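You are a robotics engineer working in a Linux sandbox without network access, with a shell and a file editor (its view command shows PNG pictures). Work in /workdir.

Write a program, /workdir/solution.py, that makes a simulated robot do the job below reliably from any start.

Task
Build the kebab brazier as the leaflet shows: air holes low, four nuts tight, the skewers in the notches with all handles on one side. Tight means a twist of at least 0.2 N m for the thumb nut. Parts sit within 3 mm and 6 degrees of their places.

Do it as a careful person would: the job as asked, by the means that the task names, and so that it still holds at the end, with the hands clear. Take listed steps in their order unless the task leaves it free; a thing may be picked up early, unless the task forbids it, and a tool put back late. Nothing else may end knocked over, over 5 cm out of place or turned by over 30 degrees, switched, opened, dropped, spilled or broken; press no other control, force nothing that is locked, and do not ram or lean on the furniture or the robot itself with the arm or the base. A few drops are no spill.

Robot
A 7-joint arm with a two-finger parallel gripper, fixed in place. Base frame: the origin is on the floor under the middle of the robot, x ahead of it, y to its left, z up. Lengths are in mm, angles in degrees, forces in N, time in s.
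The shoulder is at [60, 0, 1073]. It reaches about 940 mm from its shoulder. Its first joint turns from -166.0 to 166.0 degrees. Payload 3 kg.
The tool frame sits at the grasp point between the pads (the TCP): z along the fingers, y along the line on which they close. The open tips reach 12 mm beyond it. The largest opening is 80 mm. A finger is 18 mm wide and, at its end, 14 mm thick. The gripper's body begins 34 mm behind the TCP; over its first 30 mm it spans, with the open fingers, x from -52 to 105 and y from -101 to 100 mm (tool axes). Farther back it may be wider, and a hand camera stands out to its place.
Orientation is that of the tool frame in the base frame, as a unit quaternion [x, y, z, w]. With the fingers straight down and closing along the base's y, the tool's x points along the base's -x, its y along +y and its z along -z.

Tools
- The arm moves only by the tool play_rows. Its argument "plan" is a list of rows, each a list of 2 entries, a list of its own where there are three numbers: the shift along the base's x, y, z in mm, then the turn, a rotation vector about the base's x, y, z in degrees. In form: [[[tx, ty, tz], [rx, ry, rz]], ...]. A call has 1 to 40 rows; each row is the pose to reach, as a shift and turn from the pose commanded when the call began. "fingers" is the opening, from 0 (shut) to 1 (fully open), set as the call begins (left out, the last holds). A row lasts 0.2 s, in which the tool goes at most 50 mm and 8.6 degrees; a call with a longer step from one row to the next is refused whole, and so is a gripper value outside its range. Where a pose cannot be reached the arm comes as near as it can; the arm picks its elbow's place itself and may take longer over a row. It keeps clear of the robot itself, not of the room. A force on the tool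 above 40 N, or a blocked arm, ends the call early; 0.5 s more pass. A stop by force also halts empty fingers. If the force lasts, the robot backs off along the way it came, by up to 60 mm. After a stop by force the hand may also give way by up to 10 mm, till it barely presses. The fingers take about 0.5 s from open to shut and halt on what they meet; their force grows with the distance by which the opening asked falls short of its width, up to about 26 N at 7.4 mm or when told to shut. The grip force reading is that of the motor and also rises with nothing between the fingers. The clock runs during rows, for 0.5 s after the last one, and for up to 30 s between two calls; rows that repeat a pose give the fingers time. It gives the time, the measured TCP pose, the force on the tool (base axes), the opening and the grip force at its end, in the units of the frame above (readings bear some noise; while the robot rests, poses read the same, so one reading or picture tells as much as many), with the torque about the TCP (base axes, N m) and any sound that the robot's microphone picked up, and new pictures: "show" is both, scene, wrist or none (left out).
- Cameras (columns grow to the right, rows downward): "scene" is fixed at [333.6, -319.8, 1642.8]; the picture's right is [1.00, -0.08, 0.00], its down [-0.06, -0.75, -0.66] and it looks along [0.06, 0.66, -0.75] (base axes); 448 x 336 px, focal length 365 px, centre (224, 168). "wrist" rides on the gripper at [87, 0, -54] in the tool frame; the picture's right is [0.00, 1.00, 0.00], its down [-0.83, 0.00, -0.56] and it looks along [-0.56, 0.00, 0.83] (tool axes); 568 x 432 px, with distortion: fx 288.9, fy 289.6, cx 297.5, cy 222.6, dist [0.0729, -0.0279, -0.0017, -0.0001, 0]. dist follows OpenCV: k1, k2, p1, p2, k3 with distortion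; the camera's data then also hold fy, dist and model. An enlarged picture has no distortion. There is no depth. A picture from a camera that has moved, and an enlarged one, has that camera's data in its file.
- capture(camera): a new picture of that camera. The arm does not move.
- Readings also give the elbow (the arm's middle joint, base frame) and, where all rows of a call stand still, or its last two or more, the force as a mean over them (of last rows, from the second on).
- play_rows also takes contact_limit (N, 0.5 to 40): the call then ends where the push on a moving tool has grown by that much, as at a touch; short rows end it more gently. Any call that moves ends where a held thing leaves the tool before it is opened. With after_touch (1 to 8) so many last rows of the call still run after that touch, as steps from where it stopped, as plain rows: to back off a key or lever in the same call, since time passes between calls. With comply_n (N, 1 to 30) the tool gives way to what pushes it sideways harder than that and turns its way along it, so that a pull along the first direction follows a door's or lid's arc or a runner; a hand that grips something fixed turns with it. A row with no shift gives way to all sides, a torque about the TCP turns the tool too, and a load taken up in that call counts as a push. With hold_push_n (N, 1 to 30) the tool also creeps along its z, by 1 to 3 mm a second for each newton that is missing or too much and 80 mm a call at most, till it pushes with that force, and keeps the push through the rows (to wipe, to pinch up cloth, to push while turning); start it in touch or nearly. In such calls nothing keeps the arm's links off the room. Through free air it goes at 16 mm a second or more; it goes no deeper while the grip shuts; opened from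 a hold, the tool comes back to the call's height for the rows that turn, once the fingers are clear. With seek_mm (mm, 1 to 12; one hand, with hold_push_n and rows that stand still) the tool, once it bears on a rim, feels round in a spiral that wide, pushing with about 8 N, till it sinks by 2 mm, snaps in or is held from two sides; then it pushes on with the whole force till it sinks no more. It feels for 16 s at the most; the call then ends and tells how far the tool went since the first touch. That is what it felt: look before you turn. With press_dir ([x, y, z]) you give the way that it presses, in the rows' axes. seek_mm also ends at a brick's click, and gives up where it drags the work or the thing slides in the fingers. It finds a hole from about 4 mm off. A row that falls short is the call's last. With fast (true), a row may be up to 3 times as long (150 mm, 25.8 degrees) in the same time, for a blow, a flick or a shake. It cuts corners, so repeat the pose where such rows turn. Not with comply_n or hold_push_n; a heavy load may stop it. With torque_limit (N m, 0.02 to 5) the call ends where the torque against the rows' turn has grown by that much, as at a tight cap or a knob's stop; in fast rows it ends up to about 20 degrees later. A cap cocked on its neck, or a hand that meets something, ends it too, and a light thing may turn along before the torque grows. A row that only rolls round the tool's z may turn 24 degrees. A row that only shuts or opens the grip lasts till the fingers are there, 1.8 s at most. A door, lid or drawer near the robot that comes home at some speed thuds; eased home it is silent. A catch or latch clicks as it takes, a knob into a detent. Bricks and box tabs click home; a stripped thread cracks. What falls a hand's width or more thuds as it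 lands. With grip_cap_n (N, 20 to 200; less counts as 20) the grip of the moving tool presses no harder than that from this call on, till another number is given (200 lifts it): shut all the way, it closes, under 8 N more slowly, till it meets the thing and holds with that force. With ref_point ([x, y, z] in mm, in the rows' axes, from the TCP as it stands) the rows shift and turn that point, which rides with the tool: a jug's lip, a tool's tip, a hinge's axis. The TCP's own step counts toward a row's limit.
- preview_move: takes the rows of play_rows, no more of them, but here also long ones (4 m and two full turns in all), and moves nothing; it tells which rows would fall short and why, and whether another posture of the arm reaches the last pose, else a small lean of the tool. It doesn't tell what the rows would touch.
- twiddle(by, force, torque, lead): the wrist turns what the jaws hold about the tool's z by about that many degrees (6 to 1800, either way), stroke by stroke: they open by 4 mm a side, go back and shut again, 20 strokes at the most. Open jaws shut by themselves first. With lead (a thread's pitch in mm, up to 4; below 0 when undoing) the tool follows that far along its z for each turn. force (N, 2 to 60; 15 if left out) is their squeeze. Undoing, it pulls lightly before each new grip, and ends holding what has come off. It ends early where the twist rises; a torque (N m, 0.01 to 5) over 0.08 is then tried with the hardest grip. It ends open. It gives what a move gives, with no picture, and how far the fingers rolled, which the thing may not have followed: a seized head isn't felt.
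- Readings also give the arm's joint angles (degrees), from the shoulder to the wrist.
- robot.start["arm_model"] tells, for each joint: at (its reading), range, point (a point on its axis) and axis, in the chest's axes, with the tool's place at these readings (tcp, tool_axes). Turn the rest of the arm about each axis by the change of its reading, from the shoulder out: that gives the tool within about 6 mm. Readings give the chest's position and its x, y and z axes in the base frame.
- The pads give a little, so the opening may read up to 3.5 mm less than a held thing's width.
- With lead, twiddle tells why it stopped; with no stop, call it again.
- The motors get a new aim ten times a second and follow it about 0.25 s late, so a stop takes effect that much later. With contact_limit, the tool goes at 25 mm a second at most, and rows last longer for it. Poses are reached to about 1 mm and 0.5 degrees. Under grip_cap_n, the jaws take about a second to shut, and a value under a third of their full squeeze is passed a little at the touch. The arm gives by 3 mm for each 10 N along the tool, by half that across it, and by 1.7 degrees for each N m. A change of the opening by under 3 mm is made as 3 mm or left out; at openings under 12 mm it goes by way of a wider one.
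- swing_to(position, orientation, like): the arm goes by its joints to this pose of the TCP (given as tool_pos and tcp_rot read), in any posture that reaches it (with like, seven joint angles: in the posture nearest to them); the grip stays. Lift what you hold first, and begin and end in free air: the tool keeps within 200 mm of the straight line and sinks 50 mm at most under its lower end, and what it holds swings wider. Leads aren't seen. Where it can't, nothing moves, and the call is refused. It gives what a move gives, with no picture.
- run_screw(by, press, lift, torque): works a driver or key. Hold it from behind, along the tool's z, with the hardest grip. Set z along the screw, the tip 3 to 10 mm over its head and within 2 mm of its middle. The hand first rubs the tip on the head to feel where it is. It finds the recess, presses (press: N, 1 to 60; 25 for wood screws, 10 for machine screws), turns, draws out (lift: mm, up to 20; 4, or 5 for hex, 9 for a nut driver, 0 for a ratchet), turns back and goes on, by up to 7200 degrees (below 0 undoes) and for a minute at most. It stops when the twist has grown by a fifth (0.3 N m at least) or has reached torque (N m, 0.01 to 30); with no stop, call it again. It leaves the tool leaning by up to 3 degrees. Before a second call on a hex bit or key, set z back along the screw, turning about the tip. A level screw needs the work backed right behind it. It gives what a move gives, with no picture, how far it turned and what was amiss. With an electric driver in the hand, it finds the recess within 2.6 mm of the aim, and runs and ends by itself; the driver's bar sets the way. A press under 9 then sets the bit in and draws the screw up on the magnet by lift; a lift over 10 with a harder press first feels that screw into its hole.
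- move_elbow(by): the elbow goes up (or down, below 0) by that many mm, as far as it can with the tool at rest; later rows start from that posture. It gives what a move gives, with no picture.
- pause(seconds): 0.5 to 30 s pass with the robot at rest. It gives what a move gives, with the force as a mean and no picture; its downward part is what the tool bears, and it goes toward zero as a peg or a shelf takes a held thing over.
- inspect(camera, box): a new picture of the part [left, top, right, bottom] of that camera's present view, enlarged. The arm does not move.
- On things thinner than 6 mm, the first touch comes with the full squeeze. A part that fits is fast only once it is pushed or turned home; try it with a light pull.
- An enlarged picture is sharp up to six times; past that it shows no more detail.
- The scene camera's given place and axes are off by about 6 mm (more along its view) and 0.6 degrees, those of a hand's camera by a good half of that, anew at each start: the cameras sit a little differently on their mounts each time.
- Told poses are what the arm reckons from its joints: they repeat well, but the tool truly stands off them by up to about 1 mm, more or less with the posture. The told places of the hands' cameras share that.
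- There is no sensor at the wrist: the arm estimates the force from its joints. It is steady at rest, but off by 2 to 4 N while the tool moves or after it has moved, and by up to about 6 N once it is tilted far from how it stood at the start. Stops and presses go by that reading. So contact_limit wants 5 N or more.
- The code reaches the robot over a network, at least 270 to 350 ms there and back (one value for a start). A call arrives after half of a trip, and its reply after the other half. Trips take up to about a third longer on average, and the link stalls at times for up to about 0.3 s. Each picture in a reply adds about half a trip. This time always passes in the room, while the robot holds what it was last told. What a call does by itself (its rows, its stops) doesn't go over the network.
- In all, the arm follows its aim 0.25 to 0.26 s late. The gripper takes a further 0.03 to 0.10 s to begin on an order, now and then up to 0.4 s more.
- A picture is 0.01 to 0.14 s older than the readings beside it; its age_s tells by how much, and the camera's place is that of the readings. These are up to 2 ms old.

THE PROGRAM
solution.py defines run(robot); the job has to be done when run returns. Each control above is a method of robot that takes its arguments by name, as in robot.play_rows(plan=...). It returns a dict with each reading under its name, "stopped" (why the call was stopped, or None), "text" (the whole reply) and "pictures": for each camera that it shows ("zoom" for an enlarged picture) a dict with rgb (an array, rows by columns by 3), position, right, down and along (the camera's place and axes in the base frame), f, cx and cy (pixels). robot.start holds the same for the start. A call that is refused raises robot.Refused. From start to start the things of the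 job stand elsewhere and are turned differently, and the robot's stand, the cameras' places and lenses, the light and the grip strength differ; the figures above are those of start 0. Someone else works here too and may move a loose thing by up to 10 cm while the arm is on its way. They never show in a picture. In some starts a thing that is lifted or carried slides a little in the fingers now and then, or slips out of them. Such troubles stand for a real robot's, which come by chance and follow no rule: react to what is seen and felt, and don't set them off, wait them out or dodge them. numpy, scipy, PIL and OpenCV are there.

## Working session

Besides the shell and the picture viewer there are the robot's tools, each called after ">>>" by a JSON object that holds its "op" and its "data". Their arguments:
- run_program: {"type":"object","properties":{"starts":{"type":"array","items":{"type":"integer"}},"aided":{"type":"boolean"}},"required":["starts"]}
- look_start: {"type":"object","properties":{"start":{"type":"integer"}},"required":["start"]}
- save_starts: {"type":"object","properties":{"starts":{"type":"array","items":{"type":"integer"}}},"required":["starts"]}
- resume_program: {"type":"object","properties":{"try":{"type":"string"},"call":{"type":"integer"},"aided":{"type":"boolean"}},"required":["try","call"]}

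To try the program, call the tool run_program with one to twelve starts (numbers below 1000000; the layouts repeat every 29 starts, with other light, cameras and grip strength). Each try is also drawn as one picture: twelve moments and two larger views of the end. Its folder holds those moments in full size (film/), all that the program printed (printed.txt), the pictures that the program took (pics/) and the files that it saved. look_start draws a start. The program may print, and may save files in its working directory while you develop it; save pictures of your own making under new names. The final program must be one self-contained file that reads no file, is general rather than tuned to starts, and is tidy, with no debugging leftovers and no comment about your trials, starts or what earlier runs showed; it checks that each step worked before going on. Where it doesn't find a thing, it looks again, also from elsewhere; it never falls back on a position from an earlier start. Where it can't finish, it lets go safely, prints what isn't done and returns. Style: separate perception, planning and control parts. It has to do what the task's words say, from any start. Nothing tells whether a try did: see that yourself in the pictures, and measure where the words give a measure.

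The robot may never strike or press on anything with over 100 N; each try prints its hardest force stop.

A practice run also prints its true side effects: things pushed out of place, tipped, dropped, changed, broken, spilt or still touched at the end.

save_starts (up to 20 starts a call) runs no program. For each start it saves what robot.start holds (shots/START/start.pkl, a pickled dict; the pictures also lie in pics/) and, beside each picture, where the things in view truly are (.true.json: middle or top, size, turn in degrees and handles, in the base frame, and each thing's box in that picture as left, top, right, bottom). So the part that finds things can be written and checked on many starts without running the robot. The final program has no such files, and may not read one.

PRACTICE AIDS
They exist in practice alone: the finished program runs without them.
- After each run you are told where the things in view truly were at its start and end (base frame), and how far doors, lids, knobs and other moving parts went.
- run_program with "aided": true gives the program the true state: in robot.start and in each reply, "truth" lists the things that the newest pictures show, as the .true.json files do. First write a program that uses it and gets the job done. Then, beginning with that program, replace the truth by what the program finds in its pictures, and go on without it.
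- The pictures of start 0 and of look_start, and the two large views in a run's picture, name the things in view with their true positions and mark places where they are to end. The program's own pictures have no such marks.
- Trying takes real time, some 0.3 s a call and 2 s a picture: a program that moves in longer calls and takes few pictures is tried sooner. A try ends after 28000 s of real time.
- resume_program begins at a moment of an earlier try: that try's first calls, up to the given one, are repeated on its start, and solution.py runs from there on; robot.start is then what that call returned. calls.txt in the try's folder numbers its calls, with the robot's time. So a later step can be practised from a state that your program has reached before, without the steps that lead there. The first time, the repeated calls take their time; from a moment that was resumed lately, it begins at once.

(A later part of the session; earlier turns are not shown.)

```bash
cd /workdir; cat src/45_scene.py src/46_fallen.py src/47_tracking.py
```

```text
# ----------------------------------------------------------------------------
# Perception: what stands where on the table
# ----------------------------------------------------------------------------

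STOCK = {BASE: 1, GRATE: 1, RAIL: 2, RACK: 1, REST: 1, POST: 4, NUT: 4, LEAFLET: 1, SKEWER: 5}
TABLE_HEIGHTS = (640.0, 860.0)


def nearest_views(views, point, count=5):
    showing = [view for view in views if sample(view.clear(), view.project(point)).item() > 0.5]
    return sorted(showing, key=lambda view: np.linalg.norm(view.position - point))[:count]


def likeness(views, colour, points):
    """How much some points look like a colour, as a mean over the pictures that show them."""
    shown, alike = np.sum([(sample(view.clear(), view.project(points)).sum(),
                            sample(view.cue(colour.likeness) * view.clear(), view.project(points)).sum())
                           for view in views], axis=0)
    return alike / max(shown, 1e-6)


def break_in_edge(views, frame):
    """How much the gleaming edge along a frame's x fades at the origin, as between two plates."""
    gap, flanks = (transform(frame, box(xs, (-1, 0, 1), [0])) for xs in (spaced(-8, 8, 4), (-40, -32, -24, 24, 32, 40)))
    return likeness(views, GLEAM, flanks) - likeness(views, GLEAM, gap)


def work_centre(picture):
    """Roughly where the job lies, from the red and brass things in the scene camera's picture."""
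    rgb = picture["rgb"].reshape(-1, 3).astype(float)
    view = View(picture, balance=1 / np.median(rgb, axis=0))
    pixels = np.argwhere((view.cue(RED.likeness) > 0.5) | (view.cue(BRASS.likeness) > 0.5))[:, ::-1]
    points = view.at_height(pixels, np.mean(TABLE_HEIGHTS) + 20)
    points = points[np.abs(np.linalg.norm(points[:, :2], axis=1) - 650) < 350]
    if len(points) < 10:
        return None
    crowd = cKDTree(points).query_ball_point(points, 300)
    return np.median(points[max(crowd, key=len)], axis=0)


def find_base(views, centre):
    """The base's pose, which also tells the table's height."""
    found = []
    for height in spaced(*TABLE_HEIGHTS, 20):
        space = ColourSpace(views, (*centre[:2], height), 550, 24, cell=5.0)
        found += space.search(BASE.patches, np.eye(4), BASE.folds, least=0.5)[:1]
    for _, guess in sorted(found, key=lambda entry: -entry[0])[:3]:
        fit = fit_pose(nearest_views(views, guess[:3, 3]), BASE.features, guess, (15, 15, 20, 0, 0, 5), 20)
        if fit.support > 0.3:
            return fit.pose
    return None


class Scene:
    """The things that have been found, and the ground: the part of the table that they span."""

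    def __init__(self, base):
        self.table = base[2, 3]
        self.base = Thing(BASE, base)
        self.things = [self.base]
        self.ground = np.zeros((0, 2), np.float32)

    def supposing(self, gone=(), added=()):
        """The scene as it would be after a change."""
        scene = copy(self)
        scene.things = [thing for thing in self.things if thing not in gone] + list(added)
        return scene

    def of_kind(self, *kinds):
        return [thing for thing in self.things if thing.kind in kinds]

    def solid(self, *without):
        return Solid.union([thing.solid for thing in self.things if thing not in without])

    def loose(self, *kinds):
        return [thing for thing in self.of_kind(*kinds) if thing.carrier is not self.base]

    def is_over_base(self, thing):
        return bool(np.all(np.abs(transform(inverse(self.base.pose), thing.centre)[:2]) < BASE.size[:2] / 2))

    def riders(self, carrier):
        return [thing for thing in self.things if thing.carrier is carrier]

    def move(self, thing, frame):
        for rider in self.riders(thing):
            rider.pose = frame @ inverse(thing.pose) @ rider.pose
        thing.pose = frame

    def missing(self):
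        return [kind for kind, count in STOCK.items() if len(self.of_kind(kind)) < count]

    def review(self, views, place):
        """Check the things round a place, and seek those that are gone."""
        for thing in self.of_kind(*STEPS):
            if thing.solid.gap(np.reshape(place, (3, 1))) < 130:
                fit = track_standing(self, thing, nearest_views(views, thing.centre), 5)
                if fit.tried > 40 and fit.support < 0.4:
                    self.things.remove(thing)
                elif thing.carrier is not self.base:
                    thing.pose = fit.pose
        self.take_stock(views)
        rack = self.of_kind(RACK)[0]
        for kind, slot in RACK_LOAD:
            plate = Thing(kind, rack.pose @ slot, rack)
            if len(self.of_kind(kind)) < 2 and not self.solid(rack).grown(8).contains(plate.centre).any():
                fit = track_standing(self, plate, nearest_views(views, plate.centre), 8)
                if fit.support > 0.55:
                    self.things.append(Thing(kind, fit.pose, rack))

    def take_stock(self, views):
        """Find the things that are still missing."""
        space = ColourSpace(views, self.base.pose[:3, 3], 750)
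        for kind in self.missing():
            for thing in self.discover(kind, space, STOCK[kind] - len(self.of_kind(kind))):
                if kind is RACK:
                    self.things += [Thing(plate, thing.pose @ place, thing) for plate, place in RACK_LOAD]
        feet = np.vstack([thing.skin for thing in self.things])
        self.ground = cv2.convexHull(np.float32(np.vstack([self.ground, feet[feet[:, 2] < self.table + 12, :2]])))[:, 0]

    def discover(self, kind, space, count):
        guesses = [guess for stance in kind.stances for guess in space.search(kind.patches, stance, kind.folds)]
        found = []
        for _, guess in sorted(guesses, key=lambda entry: -entry[0]):
            if len(found) < count and not self.is_taken(kind, guess):
                fit = self.examine(kind, guess, space.views)
                if fit.support > 0.4 and not self.is_taken(kind, fit.pose):
                    found.append(Thing(kind, fit.pose))
                    self.things.append(found[-1])
        return found

    def is_taken(self, kind, frame):
        """Whether a known thing stands where this one is thought to show its colour."""
        patch = kind.patches[0]
        points = transform(frame, patch.solid.skin(10.0))
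        alike = [thing for thing in self.things if thing.kind.patches[0].colour is patch.colour]
        taken = self.solid().grown(1) + Solid.union(thing.solid.grown((2, 2, 30)) for thing in alike)
        return taken.contains(points).mean() > 0.3

    def laid(self, frame, stance):
        """A stance on the table, at a pose's place and heading."""
        return level_pose(*frame[:2, 3], self.table, yaw_of(frame)) @ shift(*-stance[:2, 3]) @ stance

    def examine(self, kind, guess, views):
        """The best fit of a thing near a rough guess."""
        middle = pose(kind.patches[0].solid.frames[:, :3, 3].mean(0))
        views = nearest_views(views, transform(guess, middle[:3, 3]))
        others = self.solid()

        def fit(features, start, spread, search):
            return fit_pose(views, features, start, spread, search, middle, others)

        if kind is SKEWER:
            guess = fit(kind.features[:1], guess, (8, 5, 8, 0, 8, 8), 7).pose
            ways = [guess @ middle @ turn(z=way) @ inverse(middle) for way in (0, 180)]
            resting = [fit(kind.features, self.laid(way @ middle, stance @ middle) @ inverse(middle), (4, 3, 0, 0, 0, 3), 6)
                       for way in ways for stance in kind.stances[:2]]
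            free = [fit(kind.features, way @ middle @ turn(y=dip) @ inverse(middle), (3, 2, 3, 0, 6, 3), 6)
                    for way in ways for dip in (-5, 0, 5)]
            fits = resting + [each._replace(count=0.9 * each.count) for each in free
                              if lowest(kind.solid.at(each.pose)) > self.table - 5
                              and all(distance(each.pose, other.pose) > 7 or angle(each.pose, other.pose) > 3.5
                                      for other in resting)]
        elif kind is RACK:
            edges, faces = ([piece for plate, place in RACK_LOAD for piece in placed(place, plate.details[index].shape)]
                            for index in (0, 1))
            features = [Feature(edges, STEEL), Feature(faces + kind.features[0].shape, WOOD)]
            rough = max((fit(features, guess @ shift(along), (10, 3, 0, 0, 0, 2), 6) for along in (-16, -8, 0, 8, 16)),
                        key=lambda each: each.count).pose
            guess = max(kind.twins(rough), key=lambda twin: break_in_edge(views, twin @ shift(0, -SLOT_PITCH, 65)))
            fits = [fit(features, guess, (3, 3, 0, 0, 0, 1), 3)]
        elif kind is NUT:
            fits = [fit(kind.features, guess @ shift(3 * x, 3 * y), (5, 5, 0, 0, 0, 0), 4) for x, y in CORNERS]
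        elif kind is POST:
            fits = [fit(kind.features, guess @ turn(z=yaw), (5, 5, 0, 0, 0, 20), 5) for yaw in (0, 30, 60)]
        elif kind is LEAFLET:
            fits = [fit(kind.features, guess, (15, 15, 0, 0, 0, 4), 15)]
        else:
            fits = [fit(kind.features, guess @ shift(along), (7, 7, 0, 0, 0, 4), 7) for along in (0, -10, 10, -20, 20)]
        return max(fits, key=lambda each: each.count)
# ----------------------------------------------------------------------------
# Perception: finding a thing that has fallen, however it lies
# ----------------------------------------------------------------------------

Fall = namedtuple("Fall", "attitudes variants likenesses")


def leanings(rolls, pitches):
    return [turn(y=pitch) @ turn(x=roll) for roll, pitch in product(rolls, pitches)]


def slides(*lengths):
    return [shift(length) for length in lengths]


FLIP = leanings((0, 180), [0])
ROLLS = leanings(range(0, 360, 15), [0])
RAIL_ROLLS = leanings((0, 20, -20, 45, -45, 90, -90, 126, -126), [0])
NUT_TURNS = FLIP + [turn(z=yaw) @ turn(y=80) for yaw in range(0, 360, 45)]
POST_TURNS = [turn(z=roll) for roll in (0, 30, 60)]
FALLS = {POST: Fall(leanings([0], (0, 40, 70, 90)), POST_TURNS, POST_TURNS),
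         LONG_PLATE: Fall(leanings([90], range(0, 41, 5)), ROLLS, slides(0, 22, -22, 44, -44)),
         SHORT_PLATE: Fall(leanings([90], range(0, 91, 15)), ROLLS, slides(0, 26, -26)),
         GRATE: Fall(leanings((0, 20, 40), (0, 12, -12, 25, -25)), slides(0, 4, -4), slides(0, 12, -12, 24, -24)),
         RAIL: Fall(leanings([0], (0, 7, 15, 25, 40)), RAIL_ROLLS, RAIL_ROLLS + slides(12, -12, 38, -38, 76, -76)),
         NUT: Fall(FLIP, NUT_TURNS, NUT_TURNS),
         SKEWER: Fall(leanings([0], (0, 15, 35, 60)), [turn(), turn(z=180)], leanings([0], (0, 5, -5, 10, -10)))}


def resting(kind, attitude):
    """A thing in an attitude, with its lowest point at height 0."""
    corners = np.vstack([piece for feature in kind.marks for piece in feature.shape])
    return shift(z=-transform(attitude, corners)[:, 2].min()) @ attitude


def seek_fallen(scene, kind, space, tries=5):
    """Free fits of a kind of thing where its colour shows unaccounted for, the best first."""
    fall, others = FALLS[kind], scene.solid().grown(-1)
    middle = kind.patches[0].solid.frames[:, :3, 3].mean(0)
    guesses = [guess for attitude in fall.attitudes
               for guess in space.search(kind.patches, resting(kind, attitude), 1, 0.2, lifts=14, count=3)]
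    guesses, fits = [guess for _, guess in sorted(guesses, key=lambda entry: -entry[0])], []
    swing = float(np.clip(1200 / kind.size.max(), 6, 25))
    spread = {NUT: (7, 7, 7, 25, 25, 0), SKEWER: (7, 7, 7, 0, 10, 10)}.get(kind, (7, 7, 7, 15, swing, swing))

    def fit(start, search):
        views = nearest_views(space.views, transform(start, middle))
        found = fit_pose(views, kind.marks, start, spread, search, pose(middle), others)
        skin = transform(found.pose, kind.skin)
        sunk = (skin[:, 2] < scene.table - 6) | others.grown(-2).contains(skin)
        return found if sunk.mean() < 0.1 else found._replace(count=0)

    for _ in range(tries):
        if guesses and not any(each.support > 0.75 and each.count > kind.size.max() for each in fits):
            guess = guesses.pop(0)
            rough = max((fit(guess @ about(middle, variant), 7) for variant in fall.variants), key=merit)
            fits.append(max((fit(rough.pose @ about(middle, variant), 4) for variant in fall.likenesses), key=merit))
            guesses = [other for other in guesses if distance(other, guess) > 10 or angle(other, guess) > 15]
    return sorted(fits, key=merit, reverse=True)


def merit(fit):
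    return fit.count * fit.support
# ----------------------------------------------------------------------------
# Perception: following a known thing from close by
# ----------------------------------------------------------------------------

def track_standing(scene, thing, views, search, held=NOTHING):
    """The fit of a thing that should still be about where it was."""
    kind = thing.kind
    features = kind.details if scene.is_over_base(thing) else kind.features
    spread = (search, search, 0, 0, 0, {POST: 8.0, NUT: 0.0}.get(kind, 1.5))
    pivot, others = inverse(thing.pose) @ pose(thing.centre), (scene.solid(thing) + held).grown(-0.5)
    fits = [fit_pose(views, features, thing.pose, spread, search, pivot, others)]
    for way in range(0, 360, 90) if fits[0].support < 0.7 else ():
        start = pose(0.8 * search * heading(yaw_of(thing.pose) + way)) @ thing.pose
        fits.append(fit_pose(views, features, start, spread, search / 2, pivot, others))
    return max(fits, key=lambda fit: fit.count * (1.15 if fit is fits[0] else 1))


def track_base(scene, view, held):
    """The base as it shows from the arm's present posture."""
    return fit_pose([view], BASE.features, scene.base.pose, (1, 1, 0, 0, 0, 0.3), 3,
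                    others=scene.solid(scene.base) + held)


def track_slots(scene, place, view, held):
    """A plate's place, moved to where its two posts truly stand."""
    posts = sorted(scene.of_kind(POST), key=lambda post: distance(post.pose, place))[:2]
    ends, seen = [], []
    for post in posts:
        ends.append(place @ shift(transform(inverse(place), post.centre)[0]))
        fit = track_standing(scene, post, [view], 2, held)
        trust = fit.count / (fit.count + 8) * (fit.support > 0.5 and distance(fit.pose, ends[-1]) < 4)
        seen.append(blend(ends[-1], fit.pose, trust)[:3, 3])
    skew = bearing(seen[1] - seen[0]) - bearing((ends[1] - ends[0])[:3, 3])
    return level_pose(*np.mean(seen, axis=0), yaw_of(place) + skew)


def track_held(scene, thing, view, tool):
    """The fit of a thing between the pads, where it may have slid and swung."""
    pivot = inverse(thing.pose) @ tool
    spread = (1.0, 0.4, 0 if thing.kind in PLATES else 0.5, 0.3, 1.0, 0.3)
    others = scene.solid()

    def merit(fit):
        moved = inverse(tool) @ fit.pose @ pivot
        return fit.support - 0.005 * (distance(moved, np.eye(4)) + angle(moved, np.eye(4)))

    starts = [tool @ shift(x, 0, z) @ turn(y=swing) @ inverse(pivot)
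              for x, z in ((0, 0), (2, 0), (-2, 0), (4, 0), (-4, 0), (0, 2.5)) for swing in (0, 2.5, -2.5, 5, -5)]
    return max((fit_pose([view], thing.kind.details, start, spread, 1.5, pivot, others) for start in starts), key=merit)
```

```bash
cd /workdir; cat src/50_kinematics.py src/55_grips.py src/60_planner.py
```

```text
# ----------------------------------------------------------------------------
# Planning: the arm's kinematics
# ----------------------------------------------------------------------------

class Kinematics:
    """Forward and inverse kinematics, with the elbow kept up unless the wrist needs it aside."""

    STRETCH_MARGIN = 4.0
    JOINT_MARGIN = np.array([10.0, 8.0, 10.0, 6.0, 10.0, 8.0, 8.0])
    SWIVELS = (0, 30, -30, 60, -60)

    def __init__(self, start):
        model = start["arm_model"]
        chest = pose(start["chest position"], np.array(start["chest axes"], float).T)
        self.rest = np.array(model["at"], float)
        self.limits = np.array(model["range"], float)
        self.points = transform(chest, model["point"])
        self.axes = unit(np.array(model["axis"], float) @ chest[:3, :3].T)
        self.tool = chest @ pose(model["tcp"], Rotation.from_matrix(np.array(model["tool_axes"]).T).as_matrix())
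        self.shoulder = self.points[1]
        self.span = np.linalg.norm(self.points[3] - self.points[1]) + np.linalg.norm(self.points[5] - self.points[3])
        wrist = transform(inverse(self.tool), self.points[5])
        self.wrist_back, self.wrist_aside = -wrist[2], np.hypot(wrist[0], wrist[1])

    def chain(self, joints):
        """The tool's pose and each joint's point and axis."""
        frame, points, axes = np.eye(4), [], []
        for point, axis, change in zip(self.points, self.axes, joints - self.rest):
            points.append(frame[:3, :3] @ point + frame[:3, 3])
            axes.append(frame[:3, :3] @ axis)
            link = turn(*(axis * change))
            link[:3, 3] = point - link[:3, :3] @ point
            frame = frame @ link
        return frame @ self.tool, np.array(points), np.array(axes)

    def forward(self, joints):
        return self.chain(joints)[0]

    def way(self, start, end, step):
        """The tool's poses as the joints go evenly from one posture to another, by at most step degrees."""
        return [self.forward(start + share * (end - start))
                for share in spaced(0, 1, step / max(np.abs(end - start).max(), step))]

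    def slack(self, tool):
        """How many mm of the arm's length are to spare at a pose."""
        shoulder = transform(inverse(tool), self.shoulder)
        aside = np.hypot(shoulder[0], shoulder[1]) - self.wrist_aside
        return self.span - self.STRETCH_MARGIN - np.hypot(aside, shoulder[2] + self.wrist_back)

    def azimuth(self, point):
        return bearing(point - self.shoulder)

    def radius(self, point):
        return float(np.linalg.norm((point - self.shoulder)[:2]))

    def leeway(self, joints):
        """How many degrees each joint may still turn."""
        return np.minimum(joints - self.limits[:, 0], self.limits[:, 1] - joints)

    def solve(self, tool):
        """Joint angles for a pose, or None if it is out of reach or too near a joint's end."""
        if self.slack(tool) < 0:
            return None
        azimuth = self.azimuth(transform(tool, (0, 0, -self.wrist_back)))
        plain = np.array([azimuth, 25.0, 0.0, 105.0, 0.0, 55.0, azimuth - bearing(np.cross(UP, tool[:3, 1])) + 180])
        for swivel in self.SWIVELS:
            joints = self.converge(tool, plain, swivel)
            if joints is None or np.all(self.leeway(joints) > self.JOINT_MARGIN):
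                return joints
            plain = plain if swivel else joints
        return None

    def converge(self, tool, joints, swivel):
        for _ in range(40):
            frame, points, axes = self.chain(joints)
            error = np.r_[tool[:3, 3] - frame[:3, 3], 5 * rotation_between(frame, tool), swivel - joints[2]]
            if np.linalg.norm(error) < 0.3:
                middle = self.limits[6].mean()
                return np.r_[joints[:6], middle + wrap(joints[6] - middle)]
            jacobian = np.vstack([np.radians(np.cross(axes, frame[:3, 3] - points)).T, 5 * axes.T, np.eye(7)[2]])
            step = np.linalg.solve(jacobian.T @ jacobian + 0.002 * np.eye(7), jacobian.T @ error)
            joints = joints + step * min(1.0, 25 / np.abs(step).max())
        return None
# ----------------------------------------------------------------------------
# Planning: the leaflet's steps, and the ways to take each thing
# ----------------------------------------------------------------------------

POST_TOP = FLOOR + WALL
SKEWER_OFFSET = 23.5
SEATS = {POST: [shift(ROD_X * x, ROD_Y * y, FLOOR) for x, y in CORNERS],
         LONG_PLATE: [shift(0, y, FLOOR) for y in both(ROD_Y)],
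         SHORT_PLATE: [level_pose(x, 0, FLOOR, 90) for x in both(ROD_X)],
         GRATE: [shift(0, 0, FLOOR)],
         RAIL: [shift(0, y, POST_TOP) for y in both(ROD_Y)],
         NUT: [shift(ROD_X * x, ROD_Y * y, POST_TOP + 6) for x, y in CORNERS],
         SKEWER: [level_pose(NOTCH_PITCH * notch, -SKEWER_OFFSET, POST_TOP + 9, 90) for notch in range(-2, 3)]}
STEPS = list(SEATS)

Grip = namedtuple("Grip", "tool width cost exact")
PITCHES = (0, 6, -6, 13, -13, 21, -21, 32, 45)
FINE_PITCHES = (*PITCHES, 17, -17, 26, -26, 38)


def grips(width, spots, pitches=PITCHES, rolls=(0,), yaws=(0,), exact=True):
    """Grips in a thing's own frame: at each spot (x, height of the fingertips, cost) with each lean of the tool.

    Only an exact grip serves to put the thing in its seat; the others serve to set it aside.
    """
    found = []
    for (x, tips, cost), pitch, roll, yaw in product(spots, pitches, rolls, yaws):
        tool = downward((x, 0, 0), yaw, pitch, roll)
        rise = tips - transform(tool, box(both(9), [0], [12]))[:, 2].min()
        found.append(Grip(shift(z=rise) @ tool, width, cost + abs(pitch) / 5 + abs(roll) / 2, exact))
    return found


GRIPS = {POST: grips(22, [(0, 42, 0), (0, 45, 4)], FINE_PITCHES)
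         + grips(22, [(0, 48, 12)], FINE_PITCHES, exact=False)
         + grips(31, [(0, 42, 14), (0, 46, 18)], FINE_PITCHES, yaws=(22, -22, 45), exact=False),
         LONG_PLATE: grips(3, [(27, 42, 0), (36, 42, 3)], PITCHES[:7]),
         SHORT_PLATE: grips(3, [(0, 44, 0)], PITCHES[:7]),
         GRATE: grips(8, [(0, 35, 0)]),
         RAIL: grips(6, [(0, 8, 0)]),
         NUT: grips(26, [(0, 14, 0)], [0]) + grips(26, [(0, 14, 0)], FINE_PITCHES[1:], exact=False),
         SKEWER: grips(16, [(-70, -6, 0), (-90, -6, 5), (-105, -6, 10)], PITCHES, (0, 10, -10, 20, -20), (0, 180))
         + grips(5, [(5, -6, 10), (-35, -5, 13), (45, -6, 13), (5, -4.5, 14), (45, -3.2, 20)], PITCHES, (0,), (0, 180))}
TOW_GRIPS = grips(3, [(0, 26, 0)], [0]) + grips(3, [(0, 38, 2), (30, 38, 8)], PITCHES[:5])
# ----------------------------------------------------------------------------
# Planning: which thing to take, how, and by what way
# ----------------------------------------------------------------------------

Hold = namedtuple("Hold", "frame tool opening cost")
Plan = namedtuple("Plan", "thing grip pick place carrier cost")


class Obstacles:
    """The table and the things on it."""

    HORIZON = 15.0

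    def __init__(self, scene, *without):
        self.clouds = [np.ascontiguousarray(thing.skin.T) for thing in scene.things if thing not in without]
        self.lows = np.array([cloud.min(1) for cloud in self.clouds]) - self.HORIZON
        self.highs = np.array([cloud.max(1) for cloud in self.clouds]) + self.HORIZON
        self.table = scene.table

    def gap(self, solid, with_table=True):
        corners = np.vstack(solid.corners())
        low, high = corners.min(0), corners.max(0)
        gaps = [self.HORIZON, low[2] - self.table if with_table else np.inf]
        for index in np.flatnonzero(np.all((self.lows < high) & (self.highs > low), axis=1)):
            cloud = self.clouds[index]
            near = np.all((cloud > low[:, None] - self.HORIZON) & (cloud < high[:, None] + self.HORIZON), axis=0)
            gaps.append(solid.gap(cloud[:, near]))
        return min(gaps)


class Planner:
    CRUISE = 135.0
    HANDLING = 6.0
    AWKWARD = 20.0
    TOW_LIMIT = 40.0
    PICK_SLACKS = (20.0, 15.0, 10.0)
    RELEASE_SLACKS = (13.0, 9.0)

    def __init__(self, kinematics, scene):
        self.kinematics = kinematics
        self.scene = scene

    def aloft(self, tool, load=NOTHING, height=CRUISE):
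        """The pose straight over another in which hand and load clear all that stands on the table."""
        solid = (HAND_BODY + finger_solid(40) + load).at(tool)
        return shift(z=self.scene.table + height - lowest(solid)) @ tool

    def strain(self, tool):
        """How near a pose takes the arm to its limits; None if beyond them."""
        joints = self.kinematics.solve(tool)
        if joints is None:
            return None
        return (3 * ramp(self.kinematics.leeway(joints), 3 * Kinematics.JOINT_MARGIN, 0).sum() + abs(joints[2]) / 15
                + 5 * ramp(self.kinematics.slack(tool), 15, 0))

    def try_hold(self, kind, frame, grip, obstacles, slacks):
        """The hand on a thing that lies at a pose, if it gets there from above."""
        tool = frame @ grip.tool
        above = self.aloft(tool, kind.solid.at(inverse(grip.tool)))
        if min(self.kinematics.slack(tool), self.kinematics.slack(above)) < 0:
            return None
        way = [tool, shift(z=25) @ tool]
        body = min(obstacles.gap(HAND_BODY.at(each)) for each in way + [above])
        if body < 3:
            return None
        gaps = {slack: obstacles.gap(Solid.union(finger_solid(grip.width + slack).at(each) for each in way))
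                for slack in slacks}
        slack = max(slacks, key=lambda each: min(gaps[each], each / 2) + each / 100)
        if gaps[slack] < 0.5:
            return None
        strains = [self.strain(tool), self.strain(above)]
        if None in strains:
            return None
        cost = max(strains) + 12 * ramp(body, 11, 3) ** 2 + 12 * ramp(gaps[slack], 4.5, 0.5) ** 2
        return Hold(frame, tool, grip.width + slack, cost)

    def hold(self, kind, frame, grip, obstacles, slacks, leans=(0,)):
        """The best hold on any of a thing's twins; a plate may lean a little in its slot."""
        best = None
        for lean, twin in product(leans, kind.twins(frame)):
            if best is None or best.cost > max(abs(lean), 0.5):
                hold = self.try_hold(kind, twin @ turn(x=lean), grip, obstacles, slacks)
                if hold is not None and (best is None or hold.cost + abs(lean) < best.cost):
                    best = hold._replace(cost=hold.cost + abs(lean))
        return best

    def pick(self, thing, grip, obstacles):
        leans = (0, 2.5, -2.5, 5, -5) if thing.carrier is not None and thing.carrier.kind is RACK else (0,)
        return self.hold(thing.kind, thing.pose, grip, obstacles, self.PICK_SLACKS, leans)

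    def direct(self, thing):
        """The best way to take a thing straight to a free seat, or None."""
        around, rest, best = Obstacles(self.scene), Obstacles(self.scene, thing), None
        seats = self.free_seats(thing.kind, [other for other in self.scene.loose(thing.kind) if other is not thing])
        for grip in sorted(GRIPS[thing.kind], key=lambda each: each.cost):
            if best is not None and grip.cost + 2 >= best.cost:
                break
            pick = self.pick(thing, grip, around) if grip.exact else None
            for rank, seat in enumerate(seats if pick else ()):
                cost = grip.cost + pick.cost + 5 * rank
                if best is None or cost < best.cost:
                    place = self.hold(thing.kind, seat, grip, rest, self.RELEASE_SLACKS)
                    if place is not None and (best is None or cost + place.cost < best.cost):
                        best = Plan(thing, grip, pick, place, self.scene.base, cost + place.cost)
        return best

    def free_seats(self, kind, waiting=()):
        """The seats that are still empty, those farthest from the waiting things first."""
        seated = [thing.pose for thing in self.scene.of_kind(kind) if thing.carrier is self.scene.base]
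        seats = [self.scene.base.pose @ seat for seat in SEATS[kind]]
        return sorted((seat for seat in seats if all(distance(seat, taken) > 15 for taken in seated)),
                      key=lambda seat: -min((distance(seat, thing.pose) for thing in waiting), default=0))

    def next_plan(self, kind):
        """What to put in next: an easy thing, and one near the base before the work is in its way."""
        plans = [plan for plan in map(self.direct, self.scene.loose(kind)) if plan is not None]
        return min(plans, default=None, key=lambda plan: plan.cost + 50 * self.is_covered(plan.thing)
                   + distance(plan.thing.pose, self.scene.base.pose) / 25)

    def next_move(self, kind):
        """The next thing to do toward a step, or None if the arm can get at none of its things."""
        begun = len(self.free_seats(kind)) < len(SEATS[kind])
        return ((None if begun else self.clearing(kind) or self.towing(kind)) or self.next_plan(kind)
                or next(filter(None, map(self.aside, self.scene.loose(kind))), None) or self.towing(kind))

    def supposing(self, gone=(), added=()):
        return Planner(self.kinematics, self.scene.supposing(gone, added))

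    def after(self, plan):
        return self.supposing([plan.thing], [Thing(plan.thing.kind, plan.place.frame, plan.carrier)])

    def at_step(self, kind):
        """A planner for the time when the steps before one are done."""
        earlier = STEPS[:STEPS.index(kind)]
        return self.supposing(self.scene.loose(*earlier), [Thing(each, seat, self.scene.base) for each in earlier
                                                           for seat in self.free_seats(each)])

    def outlook(self, thing):
        """What it will cost to take a thing straight to its seat, as the last of its step."""
        others = [other for other in self.scene.loose(thing.kind) if other is not thing]
        seated = [Thing(thing.kind, seat, self.scene.base) for seat in self.free_seats(thing.kind, [thing])[:len(others)]]
        plan = self.at_step(thing.kind).supposing(others, seated).direct(thing)
        return np.inf if plan is None else plan.cost

    def prospect(self, thing):
        """The same, with a halt on the way if need be."""
        cost = self.outlook(thing)
        plan = self.aside(thing) if cost == np.inf and thing.carrier is None else None
        return cost if plan is None else plan.cost + self.HANDLING

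    def clearing(self, step):
        """A way to set aside a thing that the work of a step would hem in, or None."""
        later = STEPS[STEPS.index(step) + 1:]
        for thing in self.scene.loose(*later):
            if thing.carrier is None and self.scene.base.solid.gap(thing.skin.T) < 130:
                cost = self.outlook(thing)
                now = self.aside(thing) if cost > self.AWKWARD else None
                if now is not None and now.cost + self.HANDLING < cost:
                    then = self.at_step(later[0]).aside(thing)
                    if then is None or then.cost > now.cost + 4:
                        return now
        return None

    def berths(self, thing, stance, count=14):
        """Some free places on the table, the roomiest first."""
        cell, ground = 4.0, self.scene.ground
        origin = ground.min(0) - 10 * cell
        inside = np.zeros(((ground.max(0) - origin) / cell + 10).astype(int)[::-1], np.uint8)
        cv2.fillConvexPoly(inside, np.int32((ground - origin) / cell), 1)
        free = np.ones_like(inside)
        taken = np.int32((np.hstack(Obstacles(self.scene, thing).clouds)[:2].T - origin) / cell)
        taken = taken[np.all((taken >= 0) & (taken < inside.shape[::-1]), axis=1)]
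        free[taken[:, 1], taken[:, 0]] = 0
        room = cv2.distanceTransform(free, cv2.DIST_L2, 3) * cell * inside
        spots = np.argwhere(room[::3, ::3] > 15)[:, ::-1] * 3 * cell + origin
        spots = np.c_[spots, np.full(len(spots), self.scene.table)]
        away = np.linalg.norm((spots - self.scene.base.centre)[:, :2], axis=1)
        radii = np.linalg.norm((spots - self.kinematics.shoulder)[:, :2], axis=1)
        appeal = 40 * ramp(away, 120, 240) - np.maximum(np.abs(radii - 590) - 110, 0)
        stance = shift(*-transform(stance, thing.kind.middle)[:2]) @ stance
        footprint = spread_out(transform(stance, thing.kind.skin), 30)
        yaws = np.arange(0, 360 / min(thing.kind.folds, 4) if tilt_of(stance) < 1 else 360, 22.5)
        rooms = np.array([sample(room, (spots[:, None] + transform(turn(z=yaw), footprint) - np.r_[origin, 0])[..., :2]
                                 / cell).min(1) for yaw in yaws])
        merit = np.where(rooms > 14, np.minimum(rooms, 60) + appeal, -np.inf)
        for _ in range(count):
            way, spot = np.unravel_index(merit.argmax(), merit.shape)
            if np.isinf(merit[way, spot]):
                return
            yield level_pose(*spots[spot], yaws[way]) @ stance
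            merit[np.ix_(np.abs(wrap(yaws - yaws[way])) < 50, np.linalg.norm(spots - spots[spot], axis=1) < 50)] = -np.inf

    def aside(self, thing):
        """A way to set a thing down where it can be taken from when its step comes, or None."""
        around, rest, best = Obstacles(self.scene), Obstacles(self.scene, thing), None
        picks = [(grip, self.pick(thing, grip, around)) for grip in GRIPS[thing.kind]]
        picks = sorted(((grip, pick) for grip, pick in picks if pick), key=lambda entry: entry[0].cost + entry[1].cost)
        for berth in self.berths(thing, thing.kind.stances[0]) if picks else ():
            for grip, pick in picks[:12]:
                place = self.hold(thing.kind, berth, grip, rest, self.RELEASE_SLACKS)
                if place is not None:
                    parked = Thing(thing.kind, place.frame)
                    cost = grip.cost + pick.cost + place.cost + self.supposing([thing], [parked]).outlook(parked)
                    if cost < (np.inf if best is None else best.cost):
                        best = Plan(thing, grip, pick, place, None, cost)
                    break
            if best is not None and best.cost < picks[0][0].cost + picks[0][1].cost + 6:
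                break
        return best

    def towing(self, step):
        """A way to draw the rack nearer by one of its plates, if it stands too far or in the way; or None."""
        rack = self.scene.of_kind(RACK)[0]
        plates = self.scene.riders(rack)
        wanted = [thing for thing in self.scene.loose(step)
                  if rack.solid.gap(thing.skin.T) < 100 and self.prospect(thing) > (25 if thing in plates else 60)]
        if not wanted:
            return None
        limit = self.TOW_LIMIT - distance(rack.pose, rack.home)
        inward = -rack.pose[:3, 1] * np.sign(rack.pose[:3, 1] @ (rack.centre - self.kinematics.shoulder))
        around, rest = Obstacles(self.scene), Obstacles(self.scene, rack, *plates)
        firm = Obstacles(self.scene, rack, *plates, *self.scene.loose(GRATE, RAIL))
        picks = [(plate, grip, self.pick(plate, grip, around)) for plate, grip in product(plates, TOW_GRIPS)]
        plans = []
        for length in np.arange(10, limit + 1, 5):
            pull = pose(inward * length)
            if firm.gap(rack.solid.at(pull), with_table=False) < 3:
                break
            moved = Thing(RACK, pull @ rack.pose)
            riders = {plate: Thing(plate.kind, pull @ plate.pose, moved) for plate in plates}
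            planner = self.supposing([rack, *plates], [moved, *riders.values()])
            onward = max(planner.prospect(riders.get(thing, thing)) for thing in wanted)
            onward += length / 5 + 8 * (rest.gap(rack.solid.at(pull), with_table=False) < 3)
            for plate, grip, pick in picks if onward < np.inf else ():
                place = pick and self.try_hold(plate.kind, pull @ pick.frame, grip, rest, self.RELEASE_SLACKS)
                if place:
                    lever = abs((plate.centre - rack.centre) @ rack.pose[:3, 0])
                    plans.append(Plan(plate, grip, pick, place, rack, grip.cost + pick.cost + onward + lever / 3))
        return min(plans, default=None, key=lambda plan: plan.cost)

    def is_covered(self, thing):
        """Whether another thing lies over it."""
        over = Solid.union(thing.solid.grown(-2).at(shift(z=height)) for height in (12, 24, 36))
        return any(over.contains(other.skin).any() for other in self.scene.things
                   if other is not thing and other.kind not in (BASE, RACK, REST, LEAFLET)
                   and np.linalg.norm(other.centre - thing.centre) < 250)

    def route(self, joints, goal, load, opening):
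        """The stops of a way through free air."""
        hand, obstacles = HAND_BODY + finger_solid(opening) + load, Obstacles(self.scene)
        start = self.kinematics.forward(joints)
        needed = min(10.0, obstacles.gap(hand.at(start)) - 2, obstacles.gap(hand.at(goal)) - 2)

        def is_free(stops):
            postures = [joints] + [self.kinematics.solve(stop) for stop in stops]
            if any(posture is None for posture in postures):
                return False
            return all(obstacles.gap(hand.at(tool)) >= needed for first, second in zip(postures, postures[1:])
                       for tool in self.kinematics.way(first, second, 5))

        def drawn_in(tool, rise):
            inward = max(self.kinematics.radius(tool[:3, 3]) - 580, 0) * heading(self.kinematics.azimuth(tool[:3, 3]))
            return pose(rise * UP - inward) @ tool

        for stops in ([goal], [drawn_in(goal, 40), goal], [drawn_in(start, 40), goal],
                      *[[drawn_in(start, rise), drawn_in(goal, rise), goal] for rise in (40, 110, 190)]):
            if is_free(stops):
                return stops
        raise Setback("there is no free way for the arm")
```

```bash
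cd /workdir; cat src/70_arm.py src/75_survey.py src/80_handler.py src/90_builder.py
```

```text
# ----------------------------------------------------------------------------
# Control: the arm and the gripper
# ----------------------------------------------------------------------------

class Arm:
    """Moves to absolute poses and keeps the latest readings."""

    FULL_OPENING = 80.0
    ROW_TIME = 0.2
    MOST_ROWS = 40

    def __init__(self, robot):
        self.robot = robot
        self.kinematics = Kinematics(robot.start)
        self.read(robot.start)
        self.aim = self.pose.copy()

    def read(self, reply):
        self.pose = pose(reply["tool_pos"], Rotation.from_quat(reply["tcp_rot"]).as_matrix())
        self.joints = np.array(reply["joint angles"], float)
        self.opening = reply["opening"]
        self.stopped = reply.get("stopped")

    def order(self, control, aim, **arguments):
        try:
            self.read(control(**arguments))
        except self.robot.Refused as refusal:
            raise Setback(f"the robot refused a move: {refusal}") from refusal
        self.aim = self.pose.copy() if self.stopped or aim is None else aim.copy()

    def swing(self, tool):
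        """Go by the joints to a pose; row by row along the same way if the robot finds none."""
        joints = self.kinematics.solve(tool)
        try:
            self.order(self.robot.swing_to, tool, position=tool[:3, 3].tolist(), like=joints.tolist(),
                       orientation=Rotation.from_matrix(tool[:3, :3]).as_quat().tolist())
        except Setback:
            self.trace(self.kinematics.way(self.joints, joints, 2.5)[1:] + [tool])
        if not self.stopped:
            self.order(self.robot.pause, tool, seconds=0.5)

    def play(self, poses, opening=None, **options):
        if opening is not None:
            options["fingers"] = float(np.clip(opening / self.FULL_OPENING, 0, 1))
        plan = [[(row[:3, 3] - self.aim[:3, 3]).tolist(), rotation_between(self.aim, row).tolist()] for row in poses]
        self.order(self.robot.play_rows, poses[-1], plan=plan, **options)

    def trace(self, poses):
        for first in range(0, len(poses), self.MOST_ROWS):
            self.play(poses[first:first + self.MOST_ROWS])
            if self.stopped:
                break

    def slide(self, tool, speed=120.0, **options):
        """Go straight to a pose, easing in and out."""
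        rows = max(distance(self.aim, tool) / (speed * self.ROW_TIME), angle(self.aim, tool) / 5.0, 1.0)
        rows = min(int(np.ceil(rows)), self.MOST_ROWS - 1)
        shares = 0.5 - 0.5 * np.cos(np.pi * np.arange(1, rows + 1) / rows)
        self.play([blend(self.aim, tool, share) for share in shares] + [tool], **options)

    def set_opening(self, width):
        """A stop by force halts the fingers too, so they are told again."""
        for _ in range(3):
            self.play([self.aim] * 4, opening=width)
            if not self.stopped:
                break

    def feel(self, width):
        """Bear down on a rim and feel round for the way in."""
        self.play([self.aim] * 3, hold_push_n=8, seek_mm=width, press_dir=[0, 0, -1])
        self.aim = self.pose.copy()

    def twiddle(self, **arguments):
        self.order(self.robot.twiddle, None, **arguments)


class Eye:
    """The camera on the hand."""

    def __init__(self, robot, arm):
        self.robot = robot
        self.arm = arm
        self.lens = View(robot.start["pictures"]["wrist"])
        self.mount = inverse(arm.pose) @ self.lens.told
        self.correction = np.eye(4)
        self.balance = np.ones(3)

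    def shoot(self, part=None):
        """A picture, or an enlarged part of it, placed by the tool's own reading."""
        if part is None:
            picture = self.robot.capture(camera="wrist")["pictures"]["wrist"]
        else:
            picture = self.robot.inspect(camera="wrist", box=part)["pictures"]["zoom"]
        return Shot(dict(picture, position=(self.arm.pose @ self.mount)[:3, 3]), self.arm.pose, self.arm.opening)

    def view(self, shot):
        return View(shot.picture, self.correction, self.balance, finger_solid(shot.opening).at(shot.tool))

    def look(self):
        return self.view(self.shoot())

    def look_closely(self, points, margin=40):
        """A view that is enlarged round some points."""
        whole = self.lens.size
        pixels = self.lens.pixels(transform(inverse(self.arm.pose @ self.mount @ self.correction), points))
        pixels = np.clip(pixels, margin, whole - margin)
        share = np.max((np.ptp(pixels, axis=0) + 2 * margin) / whole)
        if share > 0.85:
            return self.look()
        first = np.clip((pixels.min(0) + pixels.max(0) - whole * share) / 2, 0, whole * (1 - share))
        return self.view(self.shoot(np.r_[first, first + whole * share].astype(int).tolist()))
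# ----------------------------------------------------------------------------
# Control: the first look over the table
# ----------------------------------------------------------------------------

Station = namedtuple("Station", "aside radius yaw pitch")
FIRST_STATIONS = [[Station(aside, 600, 180, 17) for aside in group]
                  for group in ((20, 0, -20), (-45, 45), (70, -70), (-95, 95))]
MAIN_STATIONS = [Station(-46, 610, 180, 17), Station(-20, 480, 180, 25), Station(20, 480, 180, 25),
                 Station(44, 600, 180, 17), Station(24, 720, 335, 22), Station(-24, 720, 335, 22)]
SPARE_STATIONS = [Station(-55, 720, 300, 22), Station(-55, 460, 180, 25), Station(0, 440, 180, 28),
                  Station(55, 460, 180, 25), Station(50, 720, 300, 22), Station(0, 720, 335, 22)]


class Surveyor:
    """Looks the table over, calibrates the hand's camera and builds the scene."""

    HEIGHT = 330.0

    def __init__(self, robot, arm, eye):
        self.robot = robot
        self.arm = arm
        self.eye = eye
        self.kinematics = arm.kinematics

    def visit(self, tools):
        shots = []
        for tool in tools:
            if self.kinematics.solve(tool) is not None:
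                self.arm.swing(tool)
                shots.append(self.eye.shoot())
        return shots

    def station_poses(self, stations, centre, height):
        middle = self.kinematics.azimuth(centre)
        foot = np.r_[self.kinematics.shoulder[:2], height]
        return [downward(foot + radius * heading(middle + aside), middle + aside + yaw, pitch)
                for aside, radius, yaw, pitch in stations]

    def seek_base(self):
        centre = work_centre(self.robot.start["pictures"]["scene"])
        if centre is None:
            centre = np.r_[self.arm.pose[:2, 3], np.mean(TABLE_HEIGHTS)]
        shots = []
        for stations in FIRST_STATIONS:
            shots += self.visit(self.station_poses(stations, centre, self.kinematics.shoulder[2]))
            self.eye.balance = table_balance([shot.picture for shot in shots], centre)
            pads = pad_view(shots, self.eye.balance)
            self.eye.correction = inverse(pads.told) @ pads.pose
            base = find_base([self.eye.view(shot) for shot in shots], centre)
            if base is not None:
                return shots, base
        raise Setback("the base is nowhere to be seen")

    def survey(self):
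        if self.arm.opening < Arm.FULL_OPENING - 2:
            self.arm.set_opening(Arm.FULL_OPENING)
        shots, base = self.seek_base()
        centre = base[:3, 3]
        azimuth = self.kinematics.azimuth(centre)
        shots += self.visit(self.station_poses(MAIN_STATIONS, centre, centre[2] + self.HEIGHT))
        shots += self.visit([downward(centre + (0, 0, 255) + 20 * heading(azimuth + yaw), azimuth + yaw, 14)
                             for yaw in (345, 270, 180, 95)])
        self.eye.balance = table_balance([shot.picture for shot in shots], centre)
        views = [self.eye.view(shot) for shot in shots]
        self.eye.correction, base = calibrate(views, pad_view(shots, self.eye.balance), shots[0], base)
        scene = Scene(max(BASE.twins(base), key=lambda twin: twin[:3, 1] @ heading(azimuth)))
        scene.take_stock(views)
        if scene.missing():
            shots = self.visit(self.station_poses(SPARE_STATIONS, centre, centre[2] + self.HEIGHT))
            scene.take_stock(views + [self.eye.view(shot) for shot in shots])
        return scene
# ----------------------------------------------------------------------------
# Control: taking things and setting them down
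# ----------------------------------------------------------------------------

class Handler:
    """Carries out plans, and keeps the scene up to date as it does."""

    LAST_LOOK = 40.0
    HOVER = ROD_TOP + 9
    SEEN = 0.35
    SEATED = 4.5
    TIGHT = 0.3
    OFFSETS = [(0, 0), (0, 0), (0, 1.6), (0, -1.6), (2, 0), (-2, 0)]

    def __init__(self, arm, eye, planner):
        self.arm = arm
        self.eye = eye
        self.planner = planner
        self.scene = planner.scene
        self.held = None
        self.in_hand = np.eye(4)

    @property
    def load(self):
        return NOTHING if self.held is None else self.held.kind.solid.at(self.in_hand)

    def check_hold(self):
        if self.held is not None:
            self.held.pose = self.arm.pose @ self.in_hand
            if self.arm.opening < 1.0:
                thing, self.held = self.held, None
                raise Setback(f"the {thing.kind.name} slipped out", thing.centre)

    def slide(self, tool, speed=120.0, **options):
        self.arm.slide(tool, speed, **options)
        self.check_hold()

    def rise(self):
        aloft = self.planner.aloft(self.arm.aim, self.load)
        if aloft[2, 3] > self.arm.aim[2, 3] + 1:
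            self.slide(aloft)

    def travel(self, tool):
        for stop in self.planner.route(self.arm.joints, tool, self.load, self.arm.opening):
            self.arm.swing(stop)
            self.check_hold()
            if self.arm.stopped:
                raise Setback("the arm was stopped on its way")

    def sight(self, thing, view, search):
        """Update a thing's pose from a picture."""
        fit = track_standing(self.scene, thing, [view], search, self.load.at(self.arm.pose))
        if fit.support < self.SEEN or fit.count < 15:
            raise Setback(f"the {thing.kind.name} is not where it was", thing.centre)
        self.scene.move(thing, fit.pose)

    def grasp(self, plan):
        thing, grip = plan.thing, plan.grip
        twin = inverse(thing.pose) @ plan.pick.frame
        self.travel(self.planner.aloft(plan.pick.tool, thing.kind.solid.at(inverse(grip.tool))))
        self.sight(thing, self.eye.look(), 7)
        self.slide(shift(z=self.LAST_LOOK) @ thing.pose @ twin @ grip.tool, opening=plan.pick.opening)
        self.sight(thing, self.eye.look(), 3)
        tool = thing.pose @ twin @ grip.tool
        self.slide(shift(z=self.LAST_LOOK - 10) @ tool)
        self.slide(tool, 40, contact_limit=8)
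        if distance(self.arm.pose, tool) > 4:
            raise Setback(f"the hand did not get round the {thing.kind.name}", thing.centre)
        if self.arm.stopped:
            self.slide(shift(z=1.5) @ self.arm.aim)
        self.arm.set_opening(0)
        if not 0.6 * grip.width - 0.5 < self.arm.opening < grip.width + 2.5:
            self.arm.set_opening(plan.pick.opening)
            raise Setback(f"the fingers did not close on the {thing.kind.name}", thing.centre)
        miss = transform(inverse(self.arm.pose), tool[:3, 3])
        self.in_hand = shift(miss[0], 0, miss[2]) @ inverse(grip.tool)

    def lift(self, thing):
        self.scene.things.remove(thing)
        self.held, thing.carrier = thing, None
        self.slide(shift(z=22) @ self.arm.aim, 40)
        self.rise()

    def watch_load(self):
        """Take note of how the held thing lies between the pads; gives by how many degrees it has swung."""
        kind, corners = self.held.kind, np.vstack(self.load.corners())
        if kind is SKEWER:
            return 0.0
        if kind in (GRATE, RAIL):
            view = self.eye.look()
        else:
            view = self.eye.look_closely(transform(self.arm.pose, corners[corners[:, 0] > -15] if kind in PLATES else corners))
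        fit = track_held(self.scene, self.held, view, self.arm.pose)
        if fit.support < 0.55 or fit.count < 15:
            return 0.0
        before, self.in_hand = self.in_hand, inverse(self.arm.pose) @ fit.pose
        self.check_hold()
        return rotation_between(before, self.in_hand)[1]

    def watch_base(self, view):
        """Where the base seems to stand from here."""
        base = self.scene.base
        fit = track_base(self.scene, view, self.load.at(self.arm.pose))
        if fit.tried > 60 and fit.support < 0.2:
            raise Setback("the base is not where it was", base.centre)
        if fit.count < 40 or fit.support < 0.6:
            return base.pose
        if distance(fit.pose, base.pose) > 1.8 or angle(fit.pose, base.pose) > 0.6:
            self.scene.move(base, fit.pose)
        return fit.pose

    def hover(self, place, offset):
        """Hold the thing just over a place, moved along the tool's x and y; gives the tool's pose down there."""
        tool = place @ inverse(self.in_hand)
        tool = pose(offset[0] * np.cross(UP, tool[:3, 1]) + offset[1] * tool[:3, 1]) @ tool
        self.slide(shift(z=self.scene.table + self.HOVER - lowest(self.load.at(tool))) @ tool)
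        return tool

    def lower(self, tool, push):
        """Go down till the held thing meets something; gives how far over the goal that was."""
        self.slide(shift(z=-2.5) @ tool, 30, contact_limit=push)
        return self.arm.pose[2, 3] - tool[2, 3]

    def enter(self, tool):
        """Start a plate into its slots. An end that catches only swings it, too lightly to be felt."""
        self.lower(shift(z=WALL - 7) @ tool, 6)
        return self.watch_load()

    def urge(self, tool):
        """Go on from a touch short of the goal; gives what is then left."""
        if self.held.kind not in (POST, RAIL, NUT):
            return self.lower(tool, 11)
        self.arm.feel(3)
        self.check_hold()
        return self.arm.pose[2, 3] - tool[2, 3]

    def insert(self, place, reach):
        """Lower the held thing to a place, feeling about for the way in."""
        along = 0.0
        for offset in np.array(self.OFFSETS):
            self.hover(place, offset + (along, 0))
            self.watch_load()
            tool = self.hover(place, offset + (along, 0))
            swing = self.enter(tool) if self.held.kind in PLATES else 0.0
            if abs(swing) > 2.5:
                along = -np.sign(swing)
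            elif self.lower(tool, 6) < reach or self.urge(tool) < reach:
                return
            self.slide(shift(z=self.scene.table + self.HOVER - lowest(self.load.at(self.arm.aim))) @ self.arm.aim)
        raise Setback(f"the {self.held.kind.name} does not go in", place[:3, 3])

    def deliver(self, hold, carrier):
        thing, place = self.held, hold.frame
        self.travel(self.planner.aloft(hold.tool, self.load))
        if carrier is self.scene.base:
            seat, view = inverse(carrier.pose) @ place, self.eye.look()
            place = self.watch_base(view) @ seat
            if thing.kind in PLATES:
                place = track_slots(self.scene, place, view, self.load.at(self.arm.pose))
        self.insert(place, NUT_TRAVEL + 3 if thing.kind is NUT and carrier is self.scene.base else self.SEATED)
        self.release(hold.opening)
        thing.pose = pose(np.r_[thing.pose[:2, 3], place[2, 3]], place[:3, :3]) if thing.kind is NUT else place
        thing.carrier = carrier

    def release(self, opening):
        self.scene.things.append(self.held)
        self.held = None
        self.arm.set_opening(opening)

    def let_go(self):
        """Set the held thing down on whatever lies under it."""
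        self.lower(shift(z=self.scene.table - lowest(self.load.at(self.arm.aim))) @ self.arm.aim, 8)
        self.release(self.arm.opening + 12)

    def tighten(self, nut, twin):
        """Screw a nut down from where it lies on its rod's thread."""
        tight = nut.pose @ twin
        height = NUT_TRAVEL
        for _ in range(7):
            self.slide(shift(z=max(height, 1.0)) @ tight, 40)
            self.arm.twiddle(by=min(1800, 360 * (max(height, 1.0) + 1.3)), lead=1, torque=self.TIGHT)
            height = self.arm.pose[2, 3] - tight[2, 3]
            tight = pose(tight[:3, 3], downward((0, 0, 0), yaw_of(self.arm.pose))[:3, :3])
            if "torque" in (self.arm.stopped or ""):
                self.arm.twiddle(by=90, lead=1, torque=1.5 * self.TIGHT)
                return
        raise Setback("a nut does not come tight")

    def inspect(self, thing):
        """Check that a thing has stayed where it was let go of."""
        fit = track_standing(self.scene, thing, [self.eye.look()], 6 if thing.kind is SKEWER else 4)
        if fit.support < self.SEEN:
            raise Setback(f"the {thing.kind.name} did not stay in place", thing.centre)
        if thing.carrier is None:
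            thing.pose = fit.pose
        elif thing.kind in (GRATE, SKEWER) and distance(fit.pose, thing.pose) > 2.2:
            thing.pose, thing.carrier = fit.pose, None
            raise Setback(f"the {thing.kind.name} lies off its place")

    def tow(self, plan):
        pull = pose(plan.place.tool[:3, 3] - plan.pick.tool[:3, 3])
        start = self.arm.pose
        self.slide(pull @ self.arm.aim, 20, contact_limit=20)
        self.scene.move(plan.carrier, pose((self.arm.pose - start)[:3, 3] * (1, 1, 0)) @ plan.carrier.pose)
        self.arm.set_opening(plan.place.opening)
        self.rise()

    def carry_out(self, plan):
        self.grasp(plan)
        if plan.carrier is not None and plan.carrier.kind is RACK:
            return self.tow(plan)
        origin = plan.thing.carrier
        self.lift(plan.thing)
        try:
            self.deliver(plan.place, plan.carrier)
        except Setback:
            if self.held is not None:
                self.deliver(plan.pick, origin)
            raise
        if plan.thing.kind is NUT and plan.carrier is not None:
            self.tighten(plan.thing, plan.grip.tool)
        self.rise()
        self.inspect(plan.thing)
# ----------------------------------------------------------------------------
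# The job
# ----------------------------------------------------------------------------

class Builder:
    PATIENCE = 8

    def __init__(self, robot):
        self.arm = Arm(robot)
        self.eye = Eye(robot, self.arm)
        self.surveyor = Surveyor(robot, self.arm, self.eye)
        self.scene = self.surveyor.survey()
        self.planner = Planner(self.arm.kinematics, self.scene)
        self.handler = Handler(self.arm, self.eye, self.planner)

    def recover(self, setback):
        if self.handler.held is not None:
            self.handler.let_go()
        self.handler.rise()
        if setback.place is not None:
            self.scene.review(self.look_round(setback.place), setback.place)

    def look_round(self, place):
        kinematics, views = self.arm.kinematics, []
        azimuth = kinematics.azimuth(place)
        centre = np.r_[place[:2], self.scene.table] - max(kinematics.radius(place) - 720, 0) * heading(azimuth)
        for yaw in (345, 270, 180, 95):
            tool = downward(centre + (0, 0, 240) + 20 * heading(azimuth + yaw), azimuth + yaw, 14)
            if kinematics.solve(tool) is not None:
                self.handler.travel(tool)
                if self.arm.opening < Arm.FULL_OPENING - 2:
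                    self.arm.set_opening(Arm.FULL_OPENING)
                views.append(self.eye.look())
        return views

    def do_step(self, kind):
        setbacks = 0
        while self.planner.free_seats(kind):
            try:
                plan = self.planner.next_move(kind)
                if plan is None:
                    setbacks = self.PATIENCE
                    raise Setback(f"no {kind.name} can be taken")
                self.handler.carry_out(plan)
            except Setback as setback:
                setbacks += 1
                if setbacks > self.PATIENCE:
                    raise
                self.recover(setback)

    def build(self):
        for kind in STEPS:
            self.do_step(kind)


def run(robot):
    try:
        Builder(robot).build()
    except Setback as setback:
        print("Not done:", setback)
```

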